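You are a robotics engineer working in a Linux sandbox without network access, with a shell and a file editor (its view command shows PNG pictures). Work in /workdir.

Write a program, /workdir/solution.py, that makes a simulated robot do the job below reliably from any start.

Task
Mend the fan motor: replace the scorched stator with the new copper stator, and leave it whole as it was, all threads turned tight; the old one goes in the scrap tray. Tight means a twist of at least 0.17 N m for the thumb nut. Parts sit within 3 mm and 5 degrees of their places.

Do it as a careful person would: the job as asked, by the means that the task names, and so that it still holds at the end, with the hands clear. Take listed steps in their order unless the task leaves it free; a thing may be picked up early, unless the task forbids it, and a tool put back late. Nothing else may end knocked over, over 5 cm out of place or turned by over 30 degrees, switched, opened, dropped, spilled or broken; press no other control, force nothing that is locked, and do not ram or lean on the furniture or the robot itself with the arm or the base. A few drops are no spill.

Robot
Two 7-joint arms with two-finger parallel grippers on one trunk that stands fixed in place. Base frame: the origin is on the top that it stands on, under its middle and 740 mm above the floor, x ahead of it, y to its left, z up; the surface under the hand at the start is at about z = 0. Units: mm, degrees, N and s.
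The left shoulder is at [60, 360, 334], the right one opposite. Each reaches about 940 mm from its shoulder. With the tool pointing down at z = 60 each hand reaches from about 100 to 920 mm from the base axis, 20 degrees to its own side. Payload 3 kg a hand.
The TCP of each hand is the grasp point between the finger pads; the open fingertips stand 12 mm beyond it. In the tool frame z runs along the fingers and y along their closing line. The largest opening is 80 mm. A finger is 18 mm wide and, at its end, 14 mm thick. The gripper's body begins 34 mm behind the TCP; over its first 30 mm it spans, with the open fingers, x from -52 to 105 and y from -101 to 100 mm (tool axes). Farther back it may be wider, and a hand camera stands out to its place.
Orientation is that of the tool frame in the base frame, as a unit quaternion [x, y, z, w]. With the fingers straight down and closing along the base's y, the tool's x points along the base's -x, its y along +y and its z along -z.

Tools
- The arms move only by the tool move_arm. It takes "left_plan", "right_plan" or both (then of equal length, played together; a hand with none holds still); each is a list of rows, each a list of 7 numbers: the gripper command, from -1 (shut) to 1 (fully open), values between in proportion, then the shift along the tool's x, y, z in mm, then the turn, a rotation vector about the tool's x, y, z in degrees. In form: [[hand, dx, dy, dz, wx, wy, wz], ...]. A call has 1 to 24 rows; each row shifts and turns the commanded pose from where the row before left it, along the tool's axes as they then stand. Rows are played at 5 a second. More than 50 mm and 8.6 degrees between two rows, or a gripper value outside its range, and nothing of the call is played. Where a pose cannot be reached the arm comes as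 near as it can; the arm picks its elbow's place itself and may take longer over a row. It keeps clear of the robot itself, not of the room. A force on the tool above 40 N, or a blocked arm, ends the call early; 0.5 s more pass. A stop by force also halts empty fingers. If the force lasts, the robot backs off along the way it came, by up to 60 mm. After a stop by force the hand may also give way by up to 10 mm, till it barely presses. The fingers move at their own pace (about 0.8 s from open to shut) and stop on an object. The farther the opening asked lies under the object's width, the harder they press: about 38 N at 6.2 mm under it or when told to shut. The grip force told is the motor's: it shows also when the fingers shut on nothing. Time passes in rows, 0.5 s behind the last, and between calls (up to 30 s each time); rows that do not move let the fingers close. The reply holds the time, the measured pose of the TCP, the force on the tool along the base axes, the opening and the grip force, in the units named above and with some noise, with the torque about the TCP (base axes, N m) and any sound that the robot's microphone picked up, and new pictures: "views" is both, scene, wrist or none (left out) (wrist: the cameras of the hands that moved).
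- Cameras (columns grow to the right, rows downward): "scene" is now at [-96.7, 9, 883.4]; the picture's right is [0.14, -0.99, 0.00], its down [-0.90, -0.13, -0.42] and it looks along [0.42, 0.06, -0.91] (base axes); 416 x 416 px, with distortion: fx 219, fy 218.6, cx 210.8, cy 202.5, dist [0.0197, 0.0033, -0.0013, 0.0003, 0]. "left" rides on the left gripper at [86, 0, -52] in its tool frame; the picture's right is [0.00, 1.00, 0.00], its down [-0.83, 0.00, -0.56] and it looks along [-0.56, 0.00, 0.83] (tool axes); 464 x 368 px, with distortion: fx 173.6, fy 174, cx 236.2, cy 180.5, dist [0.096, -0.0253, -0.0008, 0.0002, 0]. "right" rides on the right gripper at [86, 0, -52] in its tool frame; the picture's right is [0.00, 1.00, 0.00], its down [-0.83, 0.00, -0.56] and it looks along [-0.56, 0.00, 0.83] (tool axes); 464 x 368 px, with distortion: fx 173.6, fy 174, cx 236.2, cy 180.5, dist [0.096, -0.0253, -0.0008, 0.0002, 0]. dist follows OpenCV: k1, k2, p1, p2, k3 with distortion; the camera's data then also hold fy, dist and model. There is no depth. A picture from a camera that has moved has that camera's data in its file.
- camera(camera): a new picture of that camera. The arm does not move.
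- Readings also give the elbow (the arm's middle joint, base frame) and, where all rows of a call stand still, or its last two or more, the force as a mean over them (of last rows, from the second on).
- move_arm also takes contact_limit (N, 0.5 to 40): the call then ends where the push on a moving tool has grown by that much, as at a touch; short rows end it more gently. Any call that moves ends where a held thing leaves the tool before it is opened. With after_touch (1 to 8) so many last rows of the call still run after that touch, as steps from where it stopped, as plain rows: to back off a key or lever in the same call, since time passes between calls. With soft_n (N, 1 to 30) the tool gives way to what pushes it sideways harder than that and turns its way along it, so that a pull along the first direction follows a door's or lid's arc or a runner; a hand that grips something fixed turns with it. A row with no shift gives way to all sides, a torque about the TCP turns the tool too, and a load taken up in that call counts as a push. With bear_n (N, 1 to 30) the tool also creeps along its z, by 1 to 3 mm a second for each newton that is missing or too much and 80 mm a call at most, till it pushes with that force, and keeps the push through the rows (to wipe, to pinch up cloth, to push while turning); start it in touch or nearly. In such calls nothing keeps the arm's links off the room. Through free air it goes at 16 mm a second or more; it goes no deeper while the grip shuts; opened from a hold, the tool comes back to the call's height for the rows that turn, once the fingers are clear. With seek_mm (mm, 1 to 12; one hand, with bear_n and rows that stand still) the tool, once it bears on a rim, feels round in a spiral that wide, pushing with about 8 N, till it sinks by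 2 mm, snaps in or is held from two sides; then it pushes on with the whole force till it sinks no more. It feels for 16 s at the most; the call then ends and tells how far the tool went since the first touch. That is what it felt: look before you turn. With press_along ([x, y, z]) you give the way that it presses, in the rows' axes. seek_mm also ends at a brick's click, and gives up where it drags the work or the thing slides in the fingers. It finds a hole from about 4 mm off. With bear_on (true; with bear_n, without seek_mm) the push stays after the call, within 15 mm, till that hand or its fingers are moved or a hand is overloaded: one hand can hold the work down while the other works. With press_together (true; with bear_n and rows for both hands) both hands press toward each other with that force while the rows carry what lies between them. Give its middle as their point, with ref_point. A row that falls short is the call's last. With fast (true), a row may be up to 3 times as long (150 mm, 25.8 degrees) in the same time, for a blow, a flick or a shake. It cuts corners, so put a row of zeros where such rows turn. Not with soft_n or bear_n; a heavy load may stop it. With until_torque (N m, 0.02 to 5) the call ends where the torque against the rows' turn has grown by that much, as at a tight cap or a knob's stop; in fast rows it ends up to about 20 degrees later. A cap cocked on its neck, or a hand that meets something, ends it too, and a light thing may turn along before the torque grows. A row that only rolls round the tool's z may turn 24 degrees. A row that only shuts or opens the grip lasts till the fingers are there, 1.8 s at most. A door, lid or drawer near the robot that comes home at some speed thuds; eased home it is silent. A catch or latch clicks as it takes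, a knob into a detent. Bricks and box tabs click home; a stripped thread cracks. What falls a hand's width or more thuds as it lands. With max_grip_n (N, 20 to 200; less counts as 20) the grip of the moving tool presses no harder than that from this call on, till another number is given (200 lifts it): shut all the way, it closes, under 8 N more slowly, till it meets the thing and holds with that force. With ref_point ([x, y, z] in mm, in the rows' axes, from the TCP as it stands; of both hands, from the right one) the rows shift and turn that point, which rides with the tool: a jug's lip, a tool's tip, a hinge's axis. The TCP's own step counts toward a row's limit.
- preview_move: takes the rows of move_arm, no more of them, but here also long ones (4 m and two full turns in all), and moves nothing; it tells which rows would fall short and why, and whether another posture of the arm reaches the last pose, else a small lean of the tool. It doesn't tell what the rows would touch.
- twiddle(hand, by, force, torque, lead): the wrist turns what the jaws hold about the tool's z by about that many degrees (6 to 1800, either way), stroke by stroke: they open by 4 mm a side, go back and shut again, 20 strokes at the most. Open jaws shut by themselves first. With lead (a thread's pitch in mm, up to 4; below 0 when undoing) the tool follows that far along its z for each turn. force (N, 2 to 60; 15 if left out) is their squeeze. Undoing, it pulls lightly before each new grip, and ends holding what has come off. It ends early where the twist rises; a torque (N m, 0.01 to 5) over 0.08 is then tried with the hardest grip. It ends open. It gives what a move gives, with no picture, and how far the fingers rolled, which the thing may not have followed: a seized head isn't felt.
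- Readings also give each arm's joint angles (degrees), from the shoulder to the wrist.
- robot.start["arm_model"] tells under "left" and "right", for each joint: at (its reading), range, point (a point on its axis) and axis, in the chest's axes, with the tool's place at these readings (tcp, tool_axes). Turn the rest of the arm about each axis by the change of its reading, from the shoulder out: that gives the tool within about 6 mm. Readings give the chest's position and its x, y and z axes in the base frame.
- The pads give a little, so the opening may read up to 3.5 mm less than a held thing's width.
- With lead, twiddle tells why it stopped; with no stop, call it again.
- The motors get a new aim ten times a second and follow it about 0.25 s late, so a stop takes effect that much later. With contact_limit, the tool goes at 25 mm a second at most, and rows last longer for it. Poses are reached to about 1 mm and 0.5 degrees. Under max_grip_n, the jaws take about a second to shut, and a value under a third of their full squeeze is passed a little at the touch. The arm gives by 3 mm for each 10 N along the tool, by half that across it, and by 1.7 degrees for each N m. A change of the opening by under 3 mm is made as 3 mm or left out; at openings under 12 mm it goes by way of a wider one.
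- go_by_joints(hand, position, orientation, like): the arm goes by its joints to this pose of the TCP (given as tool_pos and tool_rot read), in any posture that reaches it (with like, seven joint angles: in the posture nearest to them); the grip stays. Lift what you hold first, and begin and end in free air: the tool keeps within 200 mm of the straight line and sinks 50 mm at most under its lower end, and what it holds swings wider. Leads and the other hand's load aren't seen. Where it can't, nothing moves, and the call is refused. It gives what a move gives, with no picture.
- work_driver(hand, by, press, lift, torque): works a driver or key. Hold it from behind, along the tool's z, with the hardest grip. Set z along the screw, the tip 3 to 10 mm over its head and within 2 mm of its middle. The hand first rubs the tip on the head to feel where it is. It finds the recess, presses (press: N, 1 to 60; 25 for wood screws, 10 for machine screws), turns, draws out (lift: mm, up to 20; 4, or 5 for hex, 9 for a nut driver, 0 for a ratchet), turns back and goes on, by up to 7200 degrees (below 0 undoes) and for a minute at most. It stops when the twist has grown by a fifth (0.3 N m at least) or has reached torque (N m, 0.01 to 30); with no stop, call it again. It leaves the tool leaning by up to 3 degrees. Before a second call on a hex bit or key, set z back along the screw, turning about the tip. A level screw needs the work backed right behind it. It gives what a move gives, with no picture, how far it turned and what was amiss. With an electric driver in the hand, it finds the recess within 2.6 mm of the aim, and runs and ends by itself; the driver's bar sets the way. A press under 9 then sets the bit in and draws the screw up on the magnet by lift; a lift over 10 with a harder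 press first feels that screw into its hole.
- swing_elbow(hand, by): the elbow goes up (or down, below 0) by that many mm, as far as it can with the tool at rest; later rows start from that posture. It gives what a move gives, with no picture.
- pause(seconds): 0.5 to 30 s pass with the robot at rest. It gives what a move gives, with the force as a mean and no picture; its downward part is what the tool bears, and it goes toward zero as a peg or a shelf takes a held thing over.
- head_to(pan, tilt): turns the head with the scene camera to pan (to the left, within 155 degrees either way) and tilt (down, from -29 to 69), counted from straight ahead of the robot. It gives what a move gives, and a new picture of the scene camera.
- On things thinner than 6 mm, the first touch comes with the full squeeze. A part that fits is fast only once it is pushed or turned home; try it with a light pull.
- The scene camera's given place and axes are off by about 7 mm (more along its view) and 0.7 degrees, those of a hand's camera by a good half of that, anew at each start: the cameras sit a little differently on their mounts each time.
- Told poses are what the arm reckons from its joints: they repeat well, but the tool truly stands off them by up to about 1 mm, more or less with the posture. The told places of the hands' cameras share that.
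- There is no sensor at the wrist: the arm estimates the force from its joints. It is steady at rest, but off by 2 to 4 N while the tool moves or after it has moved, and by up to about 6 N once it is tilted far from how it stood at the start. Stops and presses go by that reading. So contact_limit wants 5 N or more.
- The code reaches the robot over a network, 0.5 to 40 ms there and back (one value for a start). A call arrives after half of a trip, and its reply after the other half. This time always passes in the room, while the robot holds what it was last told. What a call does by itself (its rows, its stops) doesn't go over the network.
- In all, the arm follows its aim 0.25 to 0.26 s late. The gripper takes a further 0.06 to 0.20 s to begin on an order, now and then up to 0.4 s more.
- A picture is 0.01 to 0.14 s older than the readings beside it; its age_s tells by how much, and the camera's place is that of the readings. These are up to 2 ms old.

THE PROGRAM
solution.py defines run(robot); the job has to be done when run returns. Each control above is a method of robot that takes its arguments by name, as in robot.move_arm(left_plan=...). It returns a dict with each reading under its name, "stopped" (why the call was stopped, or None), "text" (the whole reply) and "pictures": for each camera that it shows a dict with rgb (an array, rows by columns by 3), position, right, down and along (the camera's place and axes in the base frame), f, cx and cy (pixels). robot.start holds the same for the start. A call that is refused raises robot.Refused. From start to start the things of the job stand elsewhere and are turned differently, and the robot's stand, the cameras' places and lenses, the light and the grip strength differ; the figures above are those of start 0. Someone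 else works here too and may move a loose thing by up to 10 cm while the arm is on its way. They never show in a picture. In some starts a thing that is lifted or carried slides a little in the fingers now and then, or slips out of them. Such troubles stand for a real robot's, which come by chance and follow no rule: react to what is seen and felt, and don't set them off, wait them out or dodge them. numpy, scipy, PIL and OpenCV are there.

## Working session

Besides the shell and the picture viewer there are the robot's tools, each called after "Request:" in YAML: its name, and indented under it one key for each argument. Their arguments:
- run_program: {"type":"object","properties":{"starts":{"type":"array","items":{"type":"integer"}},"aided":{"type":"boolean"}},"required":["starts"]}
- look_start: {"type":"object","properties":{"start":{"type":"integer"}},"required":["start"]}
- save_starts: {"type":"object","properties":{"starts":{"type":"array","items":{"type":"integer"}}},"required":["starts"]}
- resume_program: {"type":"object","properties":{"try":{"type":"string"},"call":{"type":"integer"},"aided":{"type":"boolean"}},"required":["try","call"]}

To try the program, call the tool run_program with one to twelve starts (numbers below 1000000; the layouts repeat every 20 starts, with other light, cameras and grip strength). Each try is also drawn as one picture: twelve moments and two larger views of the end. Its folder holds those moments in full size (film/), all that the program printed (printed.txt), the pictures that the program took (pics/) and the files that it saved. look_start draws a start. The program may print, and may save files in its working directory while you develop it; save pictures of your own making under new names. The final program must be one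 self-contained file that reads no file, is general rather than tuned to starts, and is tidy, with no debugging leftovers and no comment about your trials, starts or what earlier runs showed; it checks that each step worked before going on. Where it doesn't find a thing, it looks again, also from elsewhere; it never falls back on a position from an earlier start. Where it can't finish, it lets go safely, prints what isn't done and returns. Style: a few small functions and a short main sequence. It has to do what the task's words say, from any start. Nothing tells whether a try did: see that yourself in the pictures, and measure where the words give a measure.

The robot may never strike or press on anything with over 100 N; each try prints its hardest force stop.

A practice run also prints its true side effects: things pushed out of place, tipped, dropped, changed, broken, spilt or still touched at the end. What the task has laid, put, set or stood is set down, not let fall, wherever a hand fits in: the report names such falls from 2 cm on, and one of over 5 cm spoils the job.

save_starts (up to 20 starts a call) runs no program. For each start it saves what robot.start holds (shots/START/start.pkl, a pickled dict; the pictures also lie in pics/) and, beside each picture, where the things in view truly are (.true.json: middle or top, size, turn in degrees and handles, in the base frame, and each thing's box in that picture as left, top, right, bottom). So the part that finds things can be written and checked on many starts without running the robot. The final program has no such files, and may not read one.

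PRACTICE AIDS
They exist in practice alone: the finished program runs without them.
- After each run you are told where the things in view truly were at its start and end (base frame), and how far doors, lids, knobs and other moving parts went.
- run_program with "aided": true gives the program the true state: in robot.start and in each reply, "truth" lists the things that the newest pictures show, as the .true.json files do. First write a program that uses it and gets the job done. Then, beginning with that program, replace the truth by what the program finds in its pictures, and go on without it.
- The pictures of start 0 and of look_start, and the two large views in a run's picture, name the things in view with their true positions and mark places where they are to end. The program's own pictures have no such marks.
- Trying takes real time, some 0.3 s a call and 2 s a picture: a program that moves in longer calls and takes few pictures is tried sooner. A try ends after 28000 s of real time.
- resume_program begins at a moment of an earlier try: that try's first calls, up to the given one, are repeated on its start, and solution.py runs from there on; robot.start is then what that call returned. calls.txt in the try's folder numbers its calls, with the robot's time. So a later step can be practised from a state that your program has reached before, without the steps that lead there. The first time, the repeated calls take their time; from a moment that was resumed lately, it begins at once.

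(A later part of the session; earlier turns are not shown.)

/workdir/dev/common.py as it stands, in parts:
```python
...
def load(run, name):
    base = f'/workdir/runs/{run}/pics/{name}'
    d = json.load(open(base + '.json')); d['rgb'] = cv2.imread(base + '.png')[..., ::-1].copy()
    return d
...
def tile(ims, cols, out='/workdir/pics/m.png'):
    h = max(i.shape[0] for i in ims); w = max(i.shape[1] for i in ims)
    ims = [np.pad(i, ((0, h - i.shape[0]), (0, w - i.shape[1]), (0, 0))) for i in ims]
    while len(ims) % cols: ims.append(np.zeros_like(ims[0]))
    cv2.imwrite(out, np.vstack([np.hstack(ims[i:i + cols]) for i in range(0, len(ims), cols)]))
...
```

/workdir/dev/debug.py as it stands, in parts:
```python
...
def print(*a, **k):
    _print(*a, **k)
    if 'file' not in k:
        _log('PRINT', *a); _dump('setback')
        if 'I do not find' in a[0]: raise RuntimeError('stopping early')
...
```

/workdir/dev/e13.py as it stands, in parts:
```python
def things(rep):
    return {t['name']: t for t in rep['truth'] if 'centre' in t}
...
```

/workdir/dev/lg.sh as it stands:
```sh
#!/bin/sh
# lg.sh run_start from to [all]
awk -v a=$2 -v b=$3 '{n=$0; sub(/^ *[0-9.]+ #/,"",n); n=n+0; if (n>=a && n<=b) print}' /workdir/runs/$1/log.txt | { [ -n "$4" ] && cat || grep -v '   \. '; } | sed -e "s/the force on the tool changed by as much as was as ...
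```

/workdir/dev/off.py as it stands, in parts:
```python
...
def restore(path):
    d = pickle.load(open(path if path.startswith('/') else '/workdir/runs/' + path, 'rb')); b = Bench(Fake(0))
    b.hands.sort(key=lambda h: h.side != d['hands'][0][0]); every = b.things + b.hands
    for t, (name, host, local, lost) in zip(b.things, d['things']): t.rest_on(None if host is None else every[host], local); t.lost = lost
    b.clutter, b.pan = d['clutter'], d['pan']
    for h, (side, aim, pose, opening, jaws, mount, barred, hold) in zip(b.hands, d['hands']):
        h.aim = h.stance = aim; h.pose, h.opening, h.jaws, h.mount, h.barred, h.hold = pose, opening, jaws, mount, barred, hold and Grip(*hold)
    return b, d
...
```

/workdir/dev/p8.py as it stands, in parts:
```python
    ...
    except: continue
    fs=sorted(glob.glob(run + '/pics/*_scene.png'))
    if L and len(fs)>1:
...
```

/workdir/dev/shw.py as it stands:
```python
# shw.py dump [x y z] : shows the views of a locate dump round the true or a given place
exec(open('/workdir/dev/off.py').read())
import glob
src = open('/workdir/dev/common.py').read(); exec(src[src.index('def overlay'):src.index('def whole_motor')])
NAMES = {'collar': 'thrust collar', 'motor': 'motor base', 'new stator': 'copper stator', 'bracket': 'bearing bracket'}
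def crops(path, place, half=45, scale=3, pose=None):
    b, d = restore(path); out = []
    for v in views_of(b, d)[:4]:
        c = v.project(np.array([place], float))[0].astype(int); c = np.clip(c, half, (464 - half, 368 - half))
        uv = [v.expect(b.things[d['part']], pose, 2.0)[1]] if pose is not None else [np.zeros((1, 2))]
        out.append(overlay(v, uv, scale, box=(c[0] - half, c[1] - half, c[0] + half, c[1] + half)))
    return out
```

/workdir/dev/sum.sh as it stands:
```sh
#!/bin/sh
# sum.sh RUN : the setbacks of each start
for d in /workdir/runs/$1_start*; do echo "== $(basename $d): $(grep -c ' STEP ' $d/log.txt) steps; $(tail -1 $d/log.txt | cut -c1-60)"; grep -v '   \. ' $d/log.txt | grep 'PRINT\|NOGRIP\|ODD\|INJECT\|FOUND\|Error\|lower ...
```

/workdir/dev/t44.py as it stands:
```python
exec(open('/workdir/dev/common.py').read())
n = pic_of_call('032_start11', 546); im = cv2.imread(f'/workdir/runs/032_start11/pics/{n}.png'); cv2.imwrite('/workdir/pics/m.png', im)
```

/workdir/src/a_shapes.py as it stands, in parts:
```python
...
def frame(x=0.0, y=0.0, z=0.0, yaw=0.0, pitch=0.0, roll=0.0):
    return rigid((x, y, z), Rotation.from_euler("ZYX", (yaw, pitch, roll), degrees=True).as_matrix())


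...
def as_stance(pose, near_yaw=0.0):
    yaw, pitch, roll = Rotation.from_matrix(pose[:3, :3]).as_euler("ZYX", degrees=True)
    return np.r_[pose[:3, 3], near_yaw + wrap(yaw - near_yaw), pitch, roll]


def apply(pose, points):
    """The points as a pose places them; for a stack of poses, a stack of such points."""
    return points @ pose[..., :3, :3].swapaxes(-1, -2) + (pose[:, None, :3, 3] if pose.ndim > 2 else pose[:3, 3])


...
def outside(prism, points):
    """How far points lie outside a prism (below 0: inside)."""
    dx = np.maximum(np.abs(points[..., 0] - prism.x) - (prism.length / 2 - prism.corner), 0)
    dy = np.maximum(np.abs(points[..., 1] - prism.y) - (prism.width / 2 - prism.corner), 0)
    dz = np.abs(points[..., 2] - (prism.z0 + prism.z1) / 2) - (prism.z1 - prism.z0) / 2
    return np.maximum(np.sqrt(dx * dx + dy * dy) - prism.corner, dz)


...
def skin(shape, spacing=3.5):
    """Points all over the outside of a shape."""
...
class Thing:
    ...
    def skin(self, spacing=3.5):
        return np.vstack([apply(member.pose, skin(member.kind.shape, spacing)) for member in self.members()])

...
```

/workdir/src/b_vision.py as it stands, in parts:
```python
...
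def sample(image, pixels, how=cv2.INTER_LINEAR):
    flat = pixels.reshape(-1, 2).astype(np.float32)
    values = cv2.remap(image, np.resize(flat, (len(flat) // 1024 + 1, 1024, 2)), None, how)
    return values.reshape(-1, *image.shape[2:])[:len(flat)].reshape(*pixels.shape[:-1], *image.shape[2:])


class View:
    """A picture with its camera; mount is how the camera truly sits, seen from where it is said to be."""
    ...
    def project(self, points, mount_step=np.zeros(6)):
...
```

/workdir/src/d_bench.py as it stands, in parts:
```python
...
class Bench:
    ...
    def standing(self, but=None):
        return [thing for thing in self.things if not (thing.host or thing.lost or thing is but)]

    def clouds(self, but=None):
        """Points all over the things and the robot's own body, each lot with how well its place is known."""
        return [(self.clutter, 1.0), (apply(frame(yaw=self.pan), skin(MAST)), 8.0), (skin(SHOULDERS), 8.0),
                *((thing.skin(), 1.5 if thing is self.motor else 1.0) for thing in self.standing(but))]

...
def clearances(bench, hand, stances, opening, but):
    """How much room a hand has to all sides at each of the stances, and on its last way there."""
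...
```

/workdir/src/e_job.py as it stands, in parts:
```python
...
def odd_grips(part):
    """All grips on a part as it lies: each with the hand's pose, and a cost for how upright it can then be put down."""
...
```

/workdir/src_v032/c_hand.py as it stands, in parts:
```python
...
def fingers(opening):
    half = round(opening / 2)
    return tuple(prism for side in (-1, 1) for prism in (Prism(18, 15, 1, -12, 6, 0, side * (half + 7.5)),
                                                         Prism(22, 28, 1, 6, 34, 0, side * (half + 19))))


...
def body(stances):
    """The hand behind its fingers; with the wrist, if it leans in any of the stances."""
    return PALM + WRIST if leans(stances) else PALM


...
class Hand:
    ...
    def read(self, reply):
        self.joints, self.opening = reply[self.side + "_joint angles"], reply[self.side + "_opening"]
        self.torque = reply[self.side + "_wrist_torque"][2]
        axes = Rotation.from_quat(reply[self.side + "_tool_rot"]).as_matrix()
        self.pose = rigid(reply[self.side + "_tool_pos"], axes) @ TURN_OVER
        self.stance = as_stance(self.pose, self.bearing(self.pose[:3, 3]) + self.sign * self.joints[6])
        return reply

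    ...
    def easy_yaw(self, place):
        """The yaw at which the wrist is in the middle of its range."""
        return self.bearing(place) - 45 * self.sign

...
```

```bash
cd /workdir; N=18 W=160 dev/sum.sh 033
```

```text
== 033_start11: 4 steps;  581.0 #307 END cpu 104
 190.3 #104 INJECT thumb nut
 197.4 #109 ! the thumb nut slipped out of the fingers.
 237.4 #128 FOUND thumb nut None [103 69 5] tilt 0 fit 0.91 err [ 0.7 0.7 -1.4] yaw 0 tilt 0
 428.4 #247 INJECT bracket
 434.7 #252 ! the bracket slipped out of the fingers.
 505.1 #276 FOUND bracket None [119 121 24] tilt 180 fit 0.53 err [ 0.7 0.9 -1.2] yaw 0.1 tilt 180
 548 #284 ODD bracket 8 [396 -9 42 -6 -30 0] o 8 rest 90
 556.6 #288 ! the right hand was stopped: stopped in row 22 (right hand): the arm was blocked (hand on something outside); the commanded pose is now the measure
 557.7 #290 ! the right hand was stopped: stopped in row 3 (right hand): the arm was blocked (hand on something outside); the commanded pose is now the measured
 558.5 #292 ! the right hand was stopped: stopped in row 2 (right hand): the arm was blocked (hand on something outside); the commanded pose is now the measured
 559.4 #294 ! the right hand was stopped: stopped in row 2 (right hand): the arm was blocked (hand on something outside); the commanded pose is now the measured
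 560.3 #296 ! the right hand was stopped: stopped in row 2 (right hand): the arm was blocked (hand on something outside); the commanded pose is now the measured
 561.2 #298 PRINT Giving up: the right hand was stopped: stopped in row 2 (right hand): the arm was blocked (hand on something outside); the commanded pose is n
== 033_start12: 3 steps;  493.5 #282 END cpu 70
 321.7 #196 INJECT thumb nut
 328.1 #201 ! the thumb nut slipped out of the fingers.
 374.7 #222 FOUND thumb nut None [49 -63 5] tilt 0 fit 0.83 err [ 0.1 2. -1.4] yaw 0 tilt 0
 421.9 #233 ODD thumb nut 23 [294 -31 16 18 -10 0] o 21.3 rest 0
 430.1 #238 ! the right hand fell short of [ 442. -140. 210. 75. -10. 0.].
 433.1 #240 ! the right hand fell short of [ 452. -134. 32. 165. -10. 0.].
 437.9 #243 ! the right hand fell short of [ 436. -134. 210. 15. -10. 0.].
 438.9 #245 ! the right hand fell short of [ 437. -128. 32. -30. -10. -0.].
 443.7 #248 ! the right hand fell short of [ 448. -139. 210. 120. -10. 0.].
 444.7 #250 ! the right hand fell short of [ 452. -130. 32. 195. -10. 0.].
 449.4 #253 ! the right hand fell short of [ 438. -138. 210. 45. -10. -0.].
 453.7 #256 ! the right hand fell short of [ 446. -140. 210. 105. -10. -0.].
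 457.4 #258 ! the right hand fell short of [ 435. -132. 32. 0. -10. 0.].
 461.4 #260 ! the right hand fell short of [ 450. -138. 32. 135. -10. 0.].
 465.6 #263 ! the right hand fell short of [ 440. -139. 210. 60. -10. 0.].
 469.7 #266 ! the right hand fell short of [ 452. -130. 32. 195. -10. 0.].
 475.3 #270 ! the right hand fell short of [ 437. -128. 32. -30. -10. -0.].
 480.6 #274 ! the right hand fell short of [ 444. -141. 210. 90. -10. 0.].
== 033_start13: 2 steps;  519.7 #187 END cpu 233
 173.4 #98 INJECT thumb nut
 179.2 #103 ! the thumb nut slipped out of the fingers.
 258.2 #129 FOUND thumb nut None [-75 7 10] tilt 90 fit 0.58 err [-0.1 -1.2 -0.6] yaw 0 tilt 90
 258.2 #129 NOGRIP thumb nut
 258.2 #129 NOGRIP thumb nut
 258.2 #129 ! I cannot get at the thumb nut.
 334.1 #149 FOUND thumb nut None [-75 7 11] tilt 89 fit 0.65 err [-0.1 -1.1 -0.1] yaw 0 tilt 90
 334.1 #149 NOGRIP thumb nut
 334.1 #149 NOGRIP thumb nut
 334.1 #149 ! I cannot get at the thumb nut.
 408 #168 FOUND thumb nut None [-76 8 10] tilt 86 fit 0.55 err [ 0.7 -0.8 -0.3] yaw 0 tilt 90
 408 #168 NOGRIP thumb nut
 408 #168 NOGRIP thumb nut
 408 #168 ! I cannot get at the thumb nut.
 479.8 #184 FOUND thumb nut None [-74 8 10] tilt 91 fit 0.62 err [-0.2 -1.5 -1. ] yaw 0 tilt 90
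 479.8 #184 NOGRIP thumb nut
 479.8 #184 NOGRIP thumb nut
 479.8 #184 PRINT Giving up: I cannot get at the thumb nut. 
== 033_start14: 5 steps; 
 356.9 #216 INJECT rotor
 364 #221 ! the rotor slipped out of the fingers.
 409.7 #240 FOUND rotor None [5 175 21] tilt 75 fit 0.47 err [ 0.2 0.8 -0.9] yaw 0 tilt 78
1464.7 #523 ! I do not find the collar.
 if 'I do not find' in a[0]: raise RuntimeError('stopping early')
RuntimeError: stopping early
== 033_start17: 8 steps; 1544.0 #612 END cpu 548
 338.3 #211 INJECT rotor
 343.8 #216 ! the rotor slipped out of the fingers.
 381.2 #231 FOUND rotor None [-68 -64 25] tilt 112 fit 0.35 err [-0.3 0.3 0.1] yaw 0 tilt 114
 436.2 #246 FOUND collar rotor [-89 -85 13] tilt 112 fit 0.42 err [-0.3 -0.9 3. ] yaw 0 tilt 116
 480 #254 ODD rotor 8 [352 160 16 76 7 1] o 7 rest 78
 518.4 #275 FOUND rotor None [-45 276 21] tilt 78 fit 0.36 err [-0.4 -0.7 -1. ] yaw 0 tilt 79
 568.9 #285 FOUND collar rotor [-66 257 27] tilt 78 fit 0.44 err [-0.2 -1.5 0.1] yaw 0 tilt 79
 612.1 #292 ODD rotor 8 [511 -140 35 55 18 -31] o 7.2 rest 0
 666.6 #321 FOUND rotor rotor block [-164 -187 55] tilt 0 fit 0.45 err [0.8 0.4 0.1] yaw 0 tilt 0
 724.7 #337 FOUND collar rotor [-164 -187 66] tilt 0 fit 0.40 err [-0.2 -0.6 0.1] yaw 0 tilt 0
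 980.3 #469 ! the rotor slipped out of the fingers.
1065.8 #500 FOUND rotor None [-92 -32 20] tilt 77 fit 0.40 err [-1. -1.6 -1.9] yaw 0 tilt 78
1112.7 #510 FOUND collar rotor [-82 -12 25] tilt 77 fit 0.50 err [-0.6 1.1 -0.5] yaw 0 tilt 78
1112.7 #510 NOGRIP rotor
1112.7 #510 ! I cannot get at the rotor.
1185.3 #527 FOUND rotor None [-92 -32 21] tilt 78 fit 0.35 err [-1. -2. -0.8] yaw 0 tilt 78
1242.3 #543 FOUND collar rotor [-81 -12 25] tilt 78 fit 0.48 err [-0.7 0.5 -0. ] yaw 0 tilt 78
1242.3 #543 NOGRIP rotor
== 033_start19: 5 steps; 
 304.4 #224 INJECT thumb nut
 311.7 #229 ! the thumb nut slipped out of the fingers.
 362.4 #253 FOUND thumb nut None [80 50 6] tilt 0 fit 0.81 err [-0.7 -1.5 -1.3] yaw 0 tilt 0
 403.2 #260 ODD thumb nut 23 [135 168 16 188 -20 -0] o 22.8 rest 0
 439.5 #281 FOUND thumb nut None [181 -1 5] tilt 0 fit 0.92 err [-0.1 -0.7 -1.7] yaw 0 tilt 0
 599.2 #370 INJECT thumb nut
 607 #375 ! the thumb nut slipped out of the fingers.
 694.5 #406 FOUND thumb nut None [180 -28 5] tilt 0 fit 0.68 err [-0.3 -0.8 -1.7] yaw 0 tilt 0
 806.3 #469 INJECT rotor
 812.5 #474 ! the rotor slipped out of the fingers.
 853.7 #492 FOUND rotor None [48 -53 37] tilt 49 fit 0.41 err [ 0. -0.5 0.8] yaw 0 tilt 51
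1506.7 #666 ! the right hand was stopped: stopped in row 2 (right hand): the arm was blocked; the commanded pose is now the measured one.
2498.2 #939 ! I do not find the collar.
 if 'I do not find' in a[0]: raise RuntimeError('stopping early')
RuntimeError: stopping early
== 033_start2: 4 steps;  922.9 #470 END cpu 253
 280.6 #166 INJECT thumb nut
 286.9 #171 ! the thumb nut slipped out of the fingers.
 368.3 #199 FOUND thumb nut None [3 -101 6] tilt 180 fit 0.88 err [-1.7 -0.4 -0.7] yaw 0 tilt 180
 411.1 #207 ODD thumb nut 23 [240 -28 13 31 0 0] o 22.4 rest 159
 453.7 #232 FOUND thumb nut None [-151 195 5] tilt 180 fit 0.90 err [-1.2 -0.1 -0.8] yaw 0 tilt 180
 494.1 #239 ODD thumb nut 23 [416 255 13 153 -5 -0] o 21.8 rest 159
 535.9 #266 FOUND thumb nut None [-148 190 6] tilt 180 fit 0.89 -
 575.1 #274 ODD thumb nut 23 [418 244 15 230 -20 0] o 21.6 rest 111
 617.1 #305 FOUND thumb nut None [-170 189 5] tilt 0 fit 0.91 err [-2.1 -0.5 -1.1] yaw 0 tilt 0
 699.5 #344 INJECT bracket
 705.5 #349 ! the bracket slipped out of the fingers.
 783.6 #379 FOUND bracket None [-16 94 25] tilt 133 fit 0.48 err [-1.9 -0.2 -0.8] yaw 0.3 tilt 133
 826 #387 ODD bracket 8 [413 113 46 -2 -24 4] o 8 rest 84
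 840.1 #399 lower False [ 0.4 0.3 9.9 -0.1 -0.1 -0. ]
 848 #406 lower False [ 0.3 1.1 11.6 -0.2 -0.1 -0.2]
 848.9 #407 ! the bracket does not go into its place.
 855 #413 lower False [ 0.7 0. 11.5 0.2 -0.1 0.2]
 861.9 #420 lower False [ 0. -0.1 11.4 -0.2 -0.1 0.1]
== 033_start4: 12 steps; 1491.4 #747 END cpu 317
 331.2 #197 INJECT bracket
 337.9 #202 ! the bracket slipped out of the fingers.
 416.7 #228 FOUND bracket None [-26 -142 19] tilt 90 fit 0.57 err [ 0.1 -0.4 -1. ] yaw -0.2 tilt 90
 457.3 #237 ODD bracket 8 [199 152 19 79 10 -0] o 8.1 rest 84
 500 #262 FOUND bracket None [287 253 18] tilt 88 fit 0.64 err [ 0.2 0.7 -2. ] yaw -0.3 tilt 90
 541.4 #270 ODD bracket 26 [472 -256 20 90 38 -0] o 25.4 rest 6
 577.8 #294 FOUND bracket None [292 255 24] tilt 0 fit 0.79 err [ 0.5 -0.5 -0.3] yaw 0 tilt 0
 652.1 #328 INJECT rotor
 657.9 #333 ! the rotor slipped out of the fingers.
 698.6 #349 FOUND rotor motor [-0 0 71] tilt 0 fit 0.53 err [ 0.5 -0.3 0.6] yaw 0 tilt 0
 750 #361 FOUND collar rotor [0 0 82] tilt 0 fit 0.33 err [0.5 0.7 0.6] yaw 0 tilt 0
1017.5 #509 INJECT thumb nut
1025.4 #514 ! the thumb nut slipped out of the fingers.
1111.6 #540 FOUND thumb nut None [33 64 5] tilt 0 fit 0.80 err [ 0.5 -0.4 -1.6] yaw 0 tilt 0
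1111.6 #540 NOGRIP thumb nut
1152.3 #547 ODD thumb nut 23 [402 18 16 135 -10 -0] o 21.4 rest 0
1189.7 #568 FOUND thumb nut None [44 -147 5] tilt 0 fit 0.91 err [ 0.4 -0.8 -1.6] yaw 0 tilt 0
```

```bash
cd /workdir && W=210 dev/lg.sh 033_start11 284 290 all; echo; W=200 dev/lg.sh 033_start12 233 240 all; echo;  W=170 dev/lg.sh 033_start2 387 400 all
```

```text
 548.0 #284 r move 1 grip [396.2 -9.1 41.7 -6.2 -30.1 0.1] o 8.0 F [0.3 1.3 1.9] Tz 0.01 q [108 43 -42 143 41 -3 40] 
 548.0 #284 ODD bracket 8 [396.0 -9.0 42.0 -6.0 -30.0 0.0] o 8.0 rest 90
 548.7 #285 r move 1 pic [396.2 -9.1 41.7 -6.2 -30.1 0.1] o 8.0 F [0.3 1.4 2.0] Tz 0.01 q [108 43 -42 143 41 -3 40] 
 548.7 #285 inhand bracket fit 0.58 seen [ 10.3 -28.9 2.3 -90. -0. 149.8] kept [ 9.9 -29. 1.8 -90. 0. 150. ] err [ 0.8 0.3 -1.2] yaw -0.1 tilt 180
 550.3 #286 r move 5 [395.9 -9.3 75.0 -6.2 -30.1 0.1] o 8.0 F [-0.4 1.0 -0.7] Tz -0.18 q [115 40 -51 145 40 1 40] 
 556.6 #288 r move 22 [448.5 -158.1 56.9 -13.4 56.2 1.1] o 8.0 F [-0.2 -0.6 -1.0] Tz -0.19 q [45 43 -31 109 41 92 2] ['the right wrist leant on something up to 101 N' 'hardest press of base trunk or arm so far:
 556.6 #288 PRINT Trying again: the right hand was stopped: stopped in row 22: the arm was blocked (hand on something outside)
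 557.7 #290 r move 3 [457.1 -156.8 53.1 -14.3 57.7 0.3] o 8.0 F [-0.5 -2.4 -0.5] Tz -0.37 q [43 46 -30 106 41 95 3] ['the right wrist leant on something up to 47 N' 'hardest press of base trunk or arm so far: 8
 557.7 #290 PRINT Trying again: the right hand was stopped: stopped in row 3: the arm was blocked (hand on something outside)

 421.9 #233 r move 1 grip [294.1 -30.7 15.7 18.4 -9.9 0.0] o 21.3 F [1.0 -1.4 1.9] Tz 0.15 q [60 24 -14 148 -69 -1 98] 
 421.9 #233 ODD thumb nut 23 [294.0 -31.0 16.0 18.0 -10.0 0.0] o 21.3 rest 0
 422.7 #234 r move 1 pic [294.1 -30.7 15.7 18.4 -9.9 0.0] o 21.3 F [0.9 -1.3 1.9] Tz 0.14 q [60 24 -14 148 -69 -1 98] 
 422.7 #234 inhand thumb nut fit 0.76 seen [ 6.2 0.3 -17.5 0. 8. 0. ] kept [ 5.4 0. -18.3 0. 10. 0. ] err [ 1.2 -0. -1.4] yaw 0.0 tilt 0
 424.2 #235 r move 5 [294.0 -31.4 53.0 18.2 -9.9 0.0] o 21.3 F [1.4 -0.6 -0.4] Tz -0.07 q [50 15 -3 153 -56 4 84] 
 428.6 #237 r move 18 [442.2 -139.8 32.0 74.7 -10.0 0.0] o 21.3 F [0.8 -1.1 0.8] Tz 0.25 q [43 37 -27 123 -121 -28 73] 
 430.1 #238 r move 6 [440.2 -140.5 139.0 75.1 -10.0 -0.5] o 21.3 F [0.7 -0.1 -0.1] Tz 0.05 q [26 21 -2 119 -164 -33 115] ['right hand out of reach approached as far as the arm can: row 4 (row 4: joint
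 430.1 #238 PRINT Trying again: the right hand fell short of [ 442. -140. 210. 75. -10. 0.].
 430.1 #239 preview row 1 2 3 4 (row 1: joint 5 6 at its end (1 is at the shoulder); short by 10.0 mm and 42.0 degrees; another posture of the arm reaches the last pose)
 433.1 #240 r move 19 [443.0 -139.2 37.2 126.7 -10.1 -0.9] o 21.3 F [0.0 0.7 0.3] Tz 0.1 q [20 39 2 110 -163 -32 61] ['right hand out of reach approached as far as the arm can: row 12 (row 12: joint 5
 433.1 #240 PRINT Trying again: the right hand fell short of [ 452. -134. 32. 165. -10. 0.].

 826.0 #387 r move 1 grip [413.0 112.9 45.5 -2.0 -23.6 3.6] o 8.0 F [0.6 1.9 -0.7] Tz 0.12 q [93 40 -34 126 9 5 59] 
 826.0 #387 ODD bracket 8 [413.0 113.0 46.0 -2.0 -24.0 4.0] o 8.0 rest 84
 826.8 #388 r move 1 pic [413.0 112.9 45.5 -2.0 -23.6 3.6] o 8.0 F [0.7 1.7 -0.7] Tz 0.12 q [93 41 -34 126 9 6 59] 
 826.8 #388 inhand bracket fit 0.70 seen [ 5.5 -28.9 -3.6 -89.9 -0.1 108.9] kept [ 4.8 -29. -4.2 -90. 0. 110. ] err [-1.8 0.1 -0.8] yaw 0.4 tilt 133
 827.8 #389 r move 2 [413.0 112.1 57.1 -2.1 -23.7 3.7] o 8.0 F [1.5 1.1 -1.2] Tz 0.21 q [94 39 -35 127 9 6 59] 
 827.8 #390 preview row 3 4 (row 3: the arm is stretched; short by 60.0 mm and 20.0 degrees; no clear posture reaches the last pose from here)
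 827.8 #391 preview row 3 4 (row 3: the arm is stretched; short by 35.0 mm and 11.0 degrees; no clear posture reaches the last pose from here; it does with the tool turne
 829.1 #393 r move 1 [413.2 112.1 66.9 -2.1 -23.7 3.7] o 8.0 F [0.2 0.8 -1.8] Tz -0.13 q [95 38 -36 127 8 7 59] 
 834.5 #394 r move 24 [428.7 259.8 46.6 157.9 23.4 0.2] o 8.0 F [0.8 1.1 0.7] Tz 0.01 q [60 52 3 81 -35 49 -70] 
 835.4 #395 r move 2 [436.1 258.1 37.7 165.1 25.7 0.1] o 8.0 F [0.7 0.9 -0.4] Tz 0.04 q [60 53 2 83 -40 44 -73] 
 836.1 #396 r move 1 pic [435.8 258.0 37.5 165.0 25.7 0.2] o 8.0 F [0.8 0.8 -0.5] Tz 0.05 q [60 53 2 83 -40 44 -73] 
 836.1 #396 inhand bracket fit 0.41 seen [ 2.4 -28.9 1.8 -90. 0. 110.6] kept [ 4.8 -29. -4.2 -90. 0. 110. ] err [ 1.3 0.3 -0. ] yaw -0.1 tilt 83
 837.2 #397 r move 2 [435.4 257.9 31.4 165.1 27.7 -0.0] o 8.0 F [3.1 0.0 -1.0] Tz 0.09 q [62 53 1 83 -41 44 -71] 
 838.9 #398 r move 10 cl [436.0 258.3 26.3 165.0 27.6 -0.0] o 8.0 F [1.1 -0.8 0.5] Tz 0.05 q [62 54 1 83 -42 44 -71] ["stopped in row 6: TOUCH
 840.1 #399 r move 8 cl [435.6 258.0 26.3 165.0 27.6 -0.0] o 8.0 F [0.1 -0.6 0.3] Tz -0.01 q [62 54 1 83 -42 44 -71] ["stopped in row 3: TOUCH
 840.1 #399 lower False [ 0.4 0.3 9.9 -0.1 -0.1 -0. ]
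 841.0 #400 r move 2 [435.2 257.6 35.8 165.0 27.7 0.1] o 8.0 F [-0.2 0.3 -0.6] Tz -0.09 q [61 53 1 83 -41 44 -71] 
```

View /workdir/runs/033_start11/film.png

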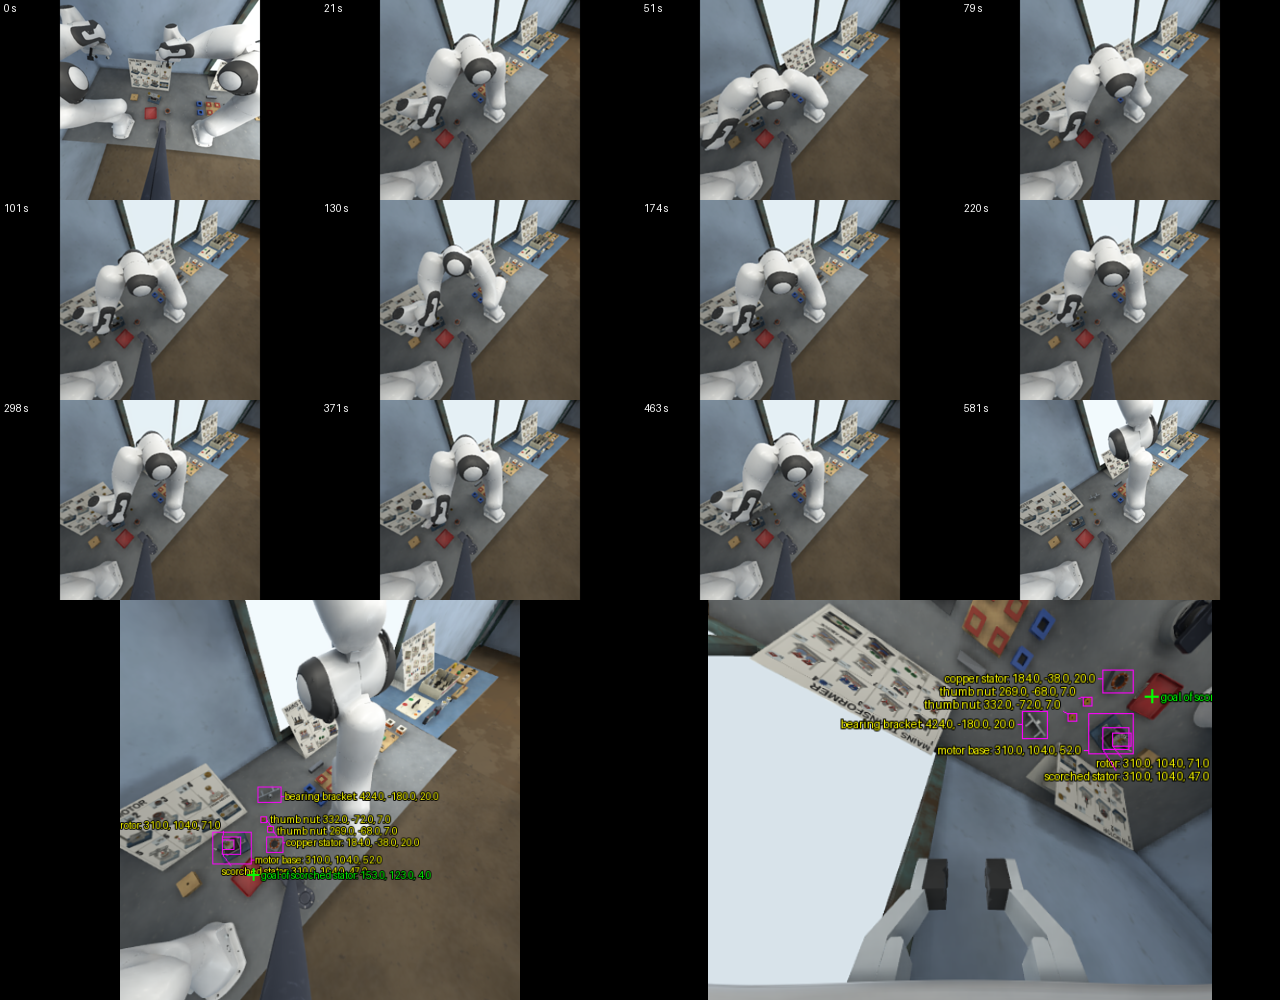

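```bash
cd /workdir && python3 - <<'E'
import json, glob
for n in range(20):
    ts = {}
    for f in glob.glob(f'shots/{n}/pics/*.true.json'):
        for t in json.load(open(f))['things']:
            if 'centre' in t: ts[t['name']] = t
    print(n, [(k[:14], [int(v) for v in t['centre'][:2]], int(t['yaw'])) for k, t in ts.items() if 'leaf' in k or (t['size'] and max(t['size']) > 140)])
E
grep -h "leant" runs/033_start11/log.txt | head -1 | cut -c150-600
```

```text
0 [('fan motor leaf', [558, 180], -100)]
1 [('fan motor leaf', [562, 2], -88), ('spacer board', [250, -540], -90)]
2 [('fan motor leaf', [526, -65], -87)]
3 [('fan motor leaf', [534, 99], -91)]
4 [('fan motor leaf', [556, 171], -87)]
5 [('fan motor leaf', [579, 51], -91)]
6 [('fan motor leaf', [579, 121], -90)]
7 [('fan motor leaf', [570, -41], -99)]
8 [('fan motor leaf', [623, -6], -93)]
9 [('fan motor leaf', [558, 38], -93)]
10 [('fan motor leaf', [542, 160], -100)]
11 [('fan motor leaf', [529, 166], -93)]
12 [('fan motor leaf', [614, 145], -92)]
13 [('fan motor leaf', [570, 83], -78)]
14 [('fan motor leaf', [554, 96], -89)]
15 [('fan motor leaf', [582, 53], -95)]
16 [('fan motor leaf', [602, 175], -85)]
17 [('fan motor leaf', [588, 162], -97)]
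18 [('fan motor leaf', [603, 250], -95)]
19 [('fan motor leaf', [502, 158], -88)]
rist leant on something, up to 101 N', 'hardest press of base, trunk or arm so far: 83 N', 'stopped in row 22 (right hand): the arm was blocked (hand on something outside); the commanded pose is now the measured one']
```

```bash
cd /workdir && cat > /tmp/t5.py <<'E'
exec(open('/workdir/dev/common.py').read())
ims = []
for run in sorted(glob.glob('/workdir/runs/033_start*')) + sorted(glob.glob('/workdir/runs/030_start[068]')) + ['/workdir/runs/030_start10']:
    names = sorted(f.split('/')[-1][:-4] for f in glob.glob(run + '/pics/*_scene.png'))
    v = View(load(run.split('/')[-1], names[1]))
    g = np.moveaxis(np.mgrid[800:0:-4., 700:-700:-4., :1], 0, -1)[:, :, 0]
    im = np.clip(sample(v.rgb, v.project(g))[..., ::-1] * 1.3, 0, 255).astype(np.uint8).copy()
    for x in (400, 500, 600, 700): cv2.line(im, (0, (800 - x) // 4), (350, (800 - x) // 4), (0, 255, 0), 1)
    for y in (-200, -300): cv2.line(im, ((700 - y) // 4, 0), ((700 - y) // 4, 200), (0, 0, 255), 1)
    cv2.putText(im, run[-7:], (3, 195), 0, 0.45, (0, 255, 255), 1); ims.append(im)
tile(ims, 3)
E
python3 /tmp/t5.py
```

```text
(no output)
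```

View /workdir/pics/m.png

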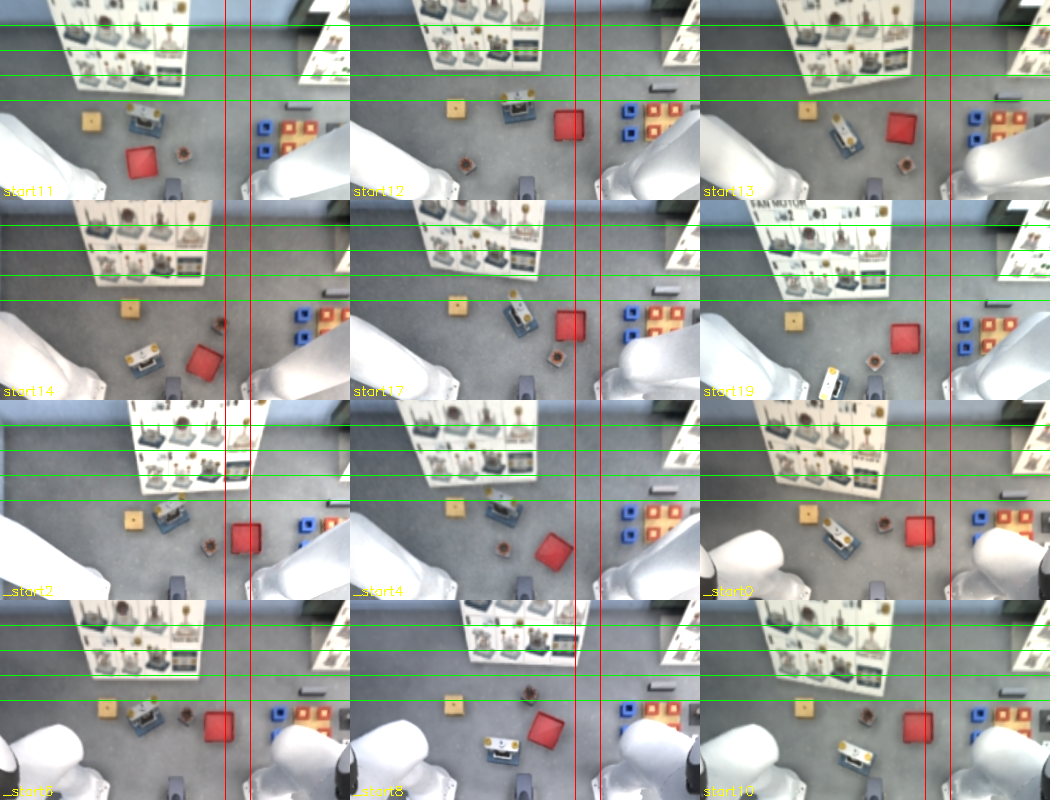

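```bash
cd /workdir && ls runs/033_*/nogrip* | tr '\n' ' '; cat > /tmp/t6.py <<'E'
exec(open('/workdir/dev/shw.py').read())
import glob
ims = []
for path in ('033_start13/loc25_0129.pkl', '033_start17/loc25_0500.pkl', sorted(glob.glob('/workdir/runs/033_start14/loc70*'))[1], sorted(glob.glob('/workdir/runs/033_start19/loc70_0[5]*'))[0]):
    b, d = restore(path); part = b.things[d['part']]
    print(path, part.name, [(t['name'], t['centre'], t['tilt']) for t in d['truth'] if t['name'] in ('rotor', 'thrust collar')])
    ims += crops(path, np.r_[d['near'], 15], 65, 2)
tile(ims, 4)
E
python3 /tmp/t6.py
```

```text
runs/033_start13/nogrip_0129.pkl runs/033_start13/nogrip_0149.pkl runs/033_start13/nogrip_0168.pkl runs/033_start13/nogrip_0184.pkl runs/033_start17/nogrip_0510.pkl runs/033_start17/nogrip_0543.pkl runs/033_start17/nogrip_0576.pkl runs/033_start17/nogrip_0609.pkl runs/033_start4/nogrip_0540.pkl 033_start13/loc25_0129.pkl thumb nut [('rotor', [247.0, 114.0, 71.0], 0)]
033_start17/loc25_0500.pkl rotor [('rotor', [378.0, 100.0, 22.0], 78), ('thrust collar', [379.0, 75.0, 26.0], 78)]
/workdir/runs/033_start14/loc70_0255.pkl collar [('rotor', [314.0, 179.0, 22.0], 78), ('thrust collar', [325.0, 183.0, 23.0], 78)]
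/workdir/runs/033_start19/loc70_0501.pkl collar [('rotor', [87.0, 67.0, 36.0], 51), ('thrust collar', [88.0, 76.0, 42.0], 51)]
```

View /workdir/pics/m.png

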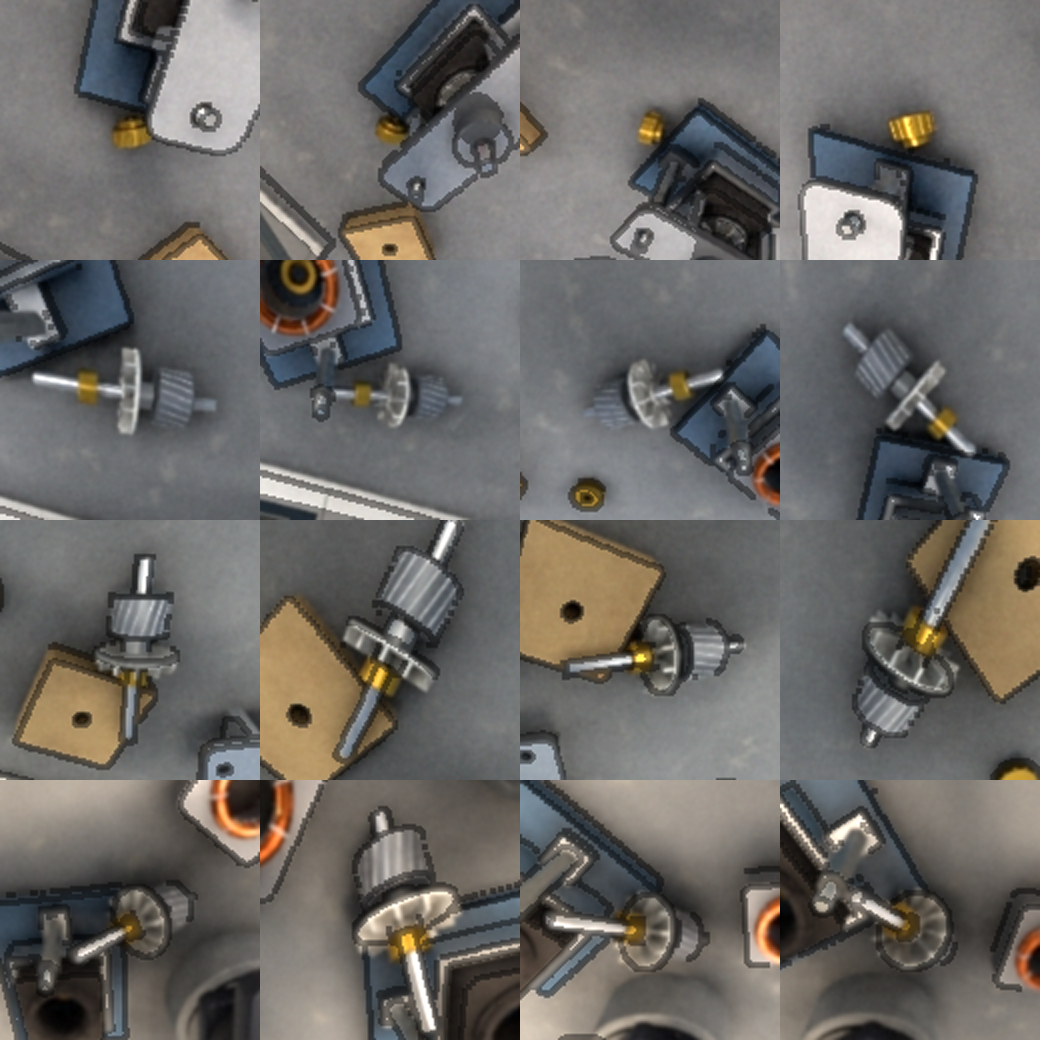

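```bash
cd /workdir && cat > /tmp/t7.py <<'E'
exec(open('/workdir/dev/off.py').read())
b, d = restore('033_start13/nogrip_0129.pkl'); part = b.things[d['part']]; h = b.hand
print([(t.name, as_stance(t.pose)[[0,1,3]].round().tolist()) for t in b.standing()], as_stance(part.pose))
opts = list(odd_grips(part)); print(len(opts))
st = np.array([as_stance(p, h.easy_yaw(p[:3, 3])) for g, p, c in opts])
room = clearances(b, h, st, 37, part)
for k in np.argsort(-room)[:8]:
    s = st[k]; shape = [prism._replace(z1=prism.z1 + 25) for prism in fingers(37) + body(s)]
    worst = [(t.name[:6], [round(outside(p, apply(inv(frame(*s)), t.skin())).min()) for p in shape]) for t in b.standing(part)]
    print(s.round(), room[k].round(1), round(s[3] - h.easy_yaw(s)), [w for w in worst if min(w[1]) < 10])
E
python3 /tmp/t7.py
```

```text
[('leaflet', [536.0, 74.0, -79.0]), ('scrap tray', [296.0, -107.0, -96.0]), ('motor', [247.0, 113.0, -148.0]), ('rotor block', [360.0, 269.0, -90.0]), ('new stator', [134.0, -119.0, -142.0]), ('thumb nut', [315.0, 146.0, 0.0])] [314.9 145.8  -1.3   0.    0.    0. ]
2760
[315. 146.  15.   0.   0.   0.] 0.0 -108 [('motor', [-1, 5, 15, 16, -15, 37, -3])]
[315. 146.  15.  15.   0.   0.] 0.0 -93 [('motor', [-1, 5, 10, 9, -15, 41, -3])]
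[315. 146.  15.  30.   0.   0.] 0.0 -78 [('motor', [3, 5, 4, 5, -15, 43, -3])]
[315. 146.  15.  45.   0.   0.] 0.0 -63 [('motor', [8, 8, -1, 5, -15, 38, -3])]
[315. 146.  15.  60.   0.   0.] 0.0 -48 [('motor', [14, 14, -1, 0, -15, 31, -3])]
[315. 146.  15.  75.   0.   0.] 0.0 -33 [('motor', [19, 21, -1, -1, -15, 23, -3])]
[315. 146.  15.  90.   0.   0.] 0.0 -18 [('motor', [24, 27, -1, -1, -15, 16, 0])]
[315. 146.  15. 105.   0.   0.] 0.0 -3 [('motor', [28, 32, -1, -1, -15, 8, 8])]
```

```bash
cd /workdir && cat >> /tmp/t7.py <<'E'
print('--- signed room')
pts = np.vstack([np.c_[p, np.full(len(p), k)] for k, (p, tr) in enumerate(b.clouds(part))]); pts = pts[norm(pts[:, :3] - part.middle, axis=1) < 300][::3]
names = ['clutter', 'mast', 'sh'] + [t.name[:6] for t in b.standing(part)]
res = []
for s in st:
    if abs(s[4]) < 20: continue
    shape = [prism._replace(z1=prism.z1 + 25) for prism in fingers(37) + body(s)]; loc = apply(inv(frame(*s)), pts[:, :3])
    g = np.array([outside(p, loc) for p in shape]); i, j = np.unravel_index(g.argmin(), g.shape)
    res.append((g.min(), s, i, names[int(pts[j, 3])]))
for g, s, i, n in sorted(res, key=lambda r: -r[0])[:10]: print('%.1f' % g, s.round(), i, n, round(s[3] - h.easy_yaw(s)))
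print('max lean', np.abs(st[:, 4]).max(), st[:, 4].min(), st[:, 4].max())
E
python3 /tmp/t7.py | sed -n '/signed/,$p'
```

```text
--- signed room
-2.0 [312. 147.  20. 165. -25.   0.] 5 motor 56
-2.0 [312. 146.  20. 180. -25.   0.] 5 motor 71
-2.0 [312. 145.  20. 195. -25.   0.] 5 motor 87
-2.0 [312. 144.  20. 210. -25.   0.] 5 motor 102
-3.0 [314. 146.  16.   0.  20.   0.] 6 motor -108
-3.0 [314. 146.  16.  15.  20.   0.] 6 motor -93
-3.0 [314. 145.  16.  45.  20.   0.] 6 motor -63
-3.0 [314. 146.  16. -15.  20.   0.] 6 motor -123
-3.0 [311. 146.  17.   0.  20.   0.] 6 motor -109
-3.0 [311. 145.  17.  15.  20.   0.] 6 motor -94
max lean 50.00000000000002 -24.999999999999986 50.00000000000002
```

```bash
cd /workdir && W=330 dev/lg.sh 033_start19 662 668 all | cut -c1-330; grep -h "leant\|struck" runs/03[23]_*/log.txt | sed -e 's/.*\(the [a-z ]*leant on[^N]*N\).*/\1/' | sort | uniq -c | sort -rn | head
```

```text
1496.0 #662 r move 1 pic [305.9 383.7 149.7 57.6 -0.1 0.1] o 80.1 F [-0.4 -1.2 0.6] Tz 0.01 q [70 57 1 56 -1 66 14] 
1501.3 #663 r move 23 [269.3 403.3 150.4 -152.2 0.1 -0.1] o 80.1 F [0.8 -0.1 1.0] Tz 0.07 q [51 72 56 48 -54 78 -117] 
1502.2 #664 r move 2 [269.3 403.0 210.4 -152.3 -0.2 -0.2] o 80.1 F [-1.2 0.8 -0.5] Tz -0.05 q [52 69 57 44 -52 84 -119] 
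1504.5 #665 r go_b 0 {'hand': 'right'} [269.8 403.1 210.2 -152.3 -0.2 -0.3] o 80.1 F [-0.6 0.3 1.0] Tz -0.09 q [73 57 1 47 -1 75 -132] 
1506.7 #666 r move 2 [252.3 399.5 184.4 -150.7 -1.7 1.8] o 80.1 F [0.1 0.8 0.8] Tz 0.05 q [60 63 35 46 -31 79 -123] ['the right forearm leant on something up to 17 N' 'stopped in row 2: the arm was blocked
1506.7 #666 PRINT Trying again: the right hand was stopped: stopped in row 2: the arm was blocked
1512.2 #667 r move 24 [266.4 79.2 183.7 125.5 -0.4 0.3] o 80.1 F [-0.9 1.2 1.0] Tz -0.1 q [28 3 35 139 -2 37 -58] ['the right forearm leant on something up to 8 N']
1515.7 #668 r move 15 [270.5 -0.6 400.3 104.7 0.2 0.0] o 80.1 F [0.3 0.0 1.0] Tz -0.18 q [28 -28 26 134 12 72 -56] 
      1 the right wrist leant on something, up to 47 N
      1 the right wrist leant on something, up to 39 N
      1 the right wrist leant on something, up to 38 N
      1 the right wrist leant on something, up to 36 N
      1 the right wrist leant on something, up to 33 N
      1 the right wrist leant on something, up to 32 N
      1 the right wrist leant on something, up to 29 N
      1 the right wrist leant on something, up to 101 N
      1 the right wrist leant on something, up to 10 N
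      1 the right forearm leant on something, up to 8 N
```

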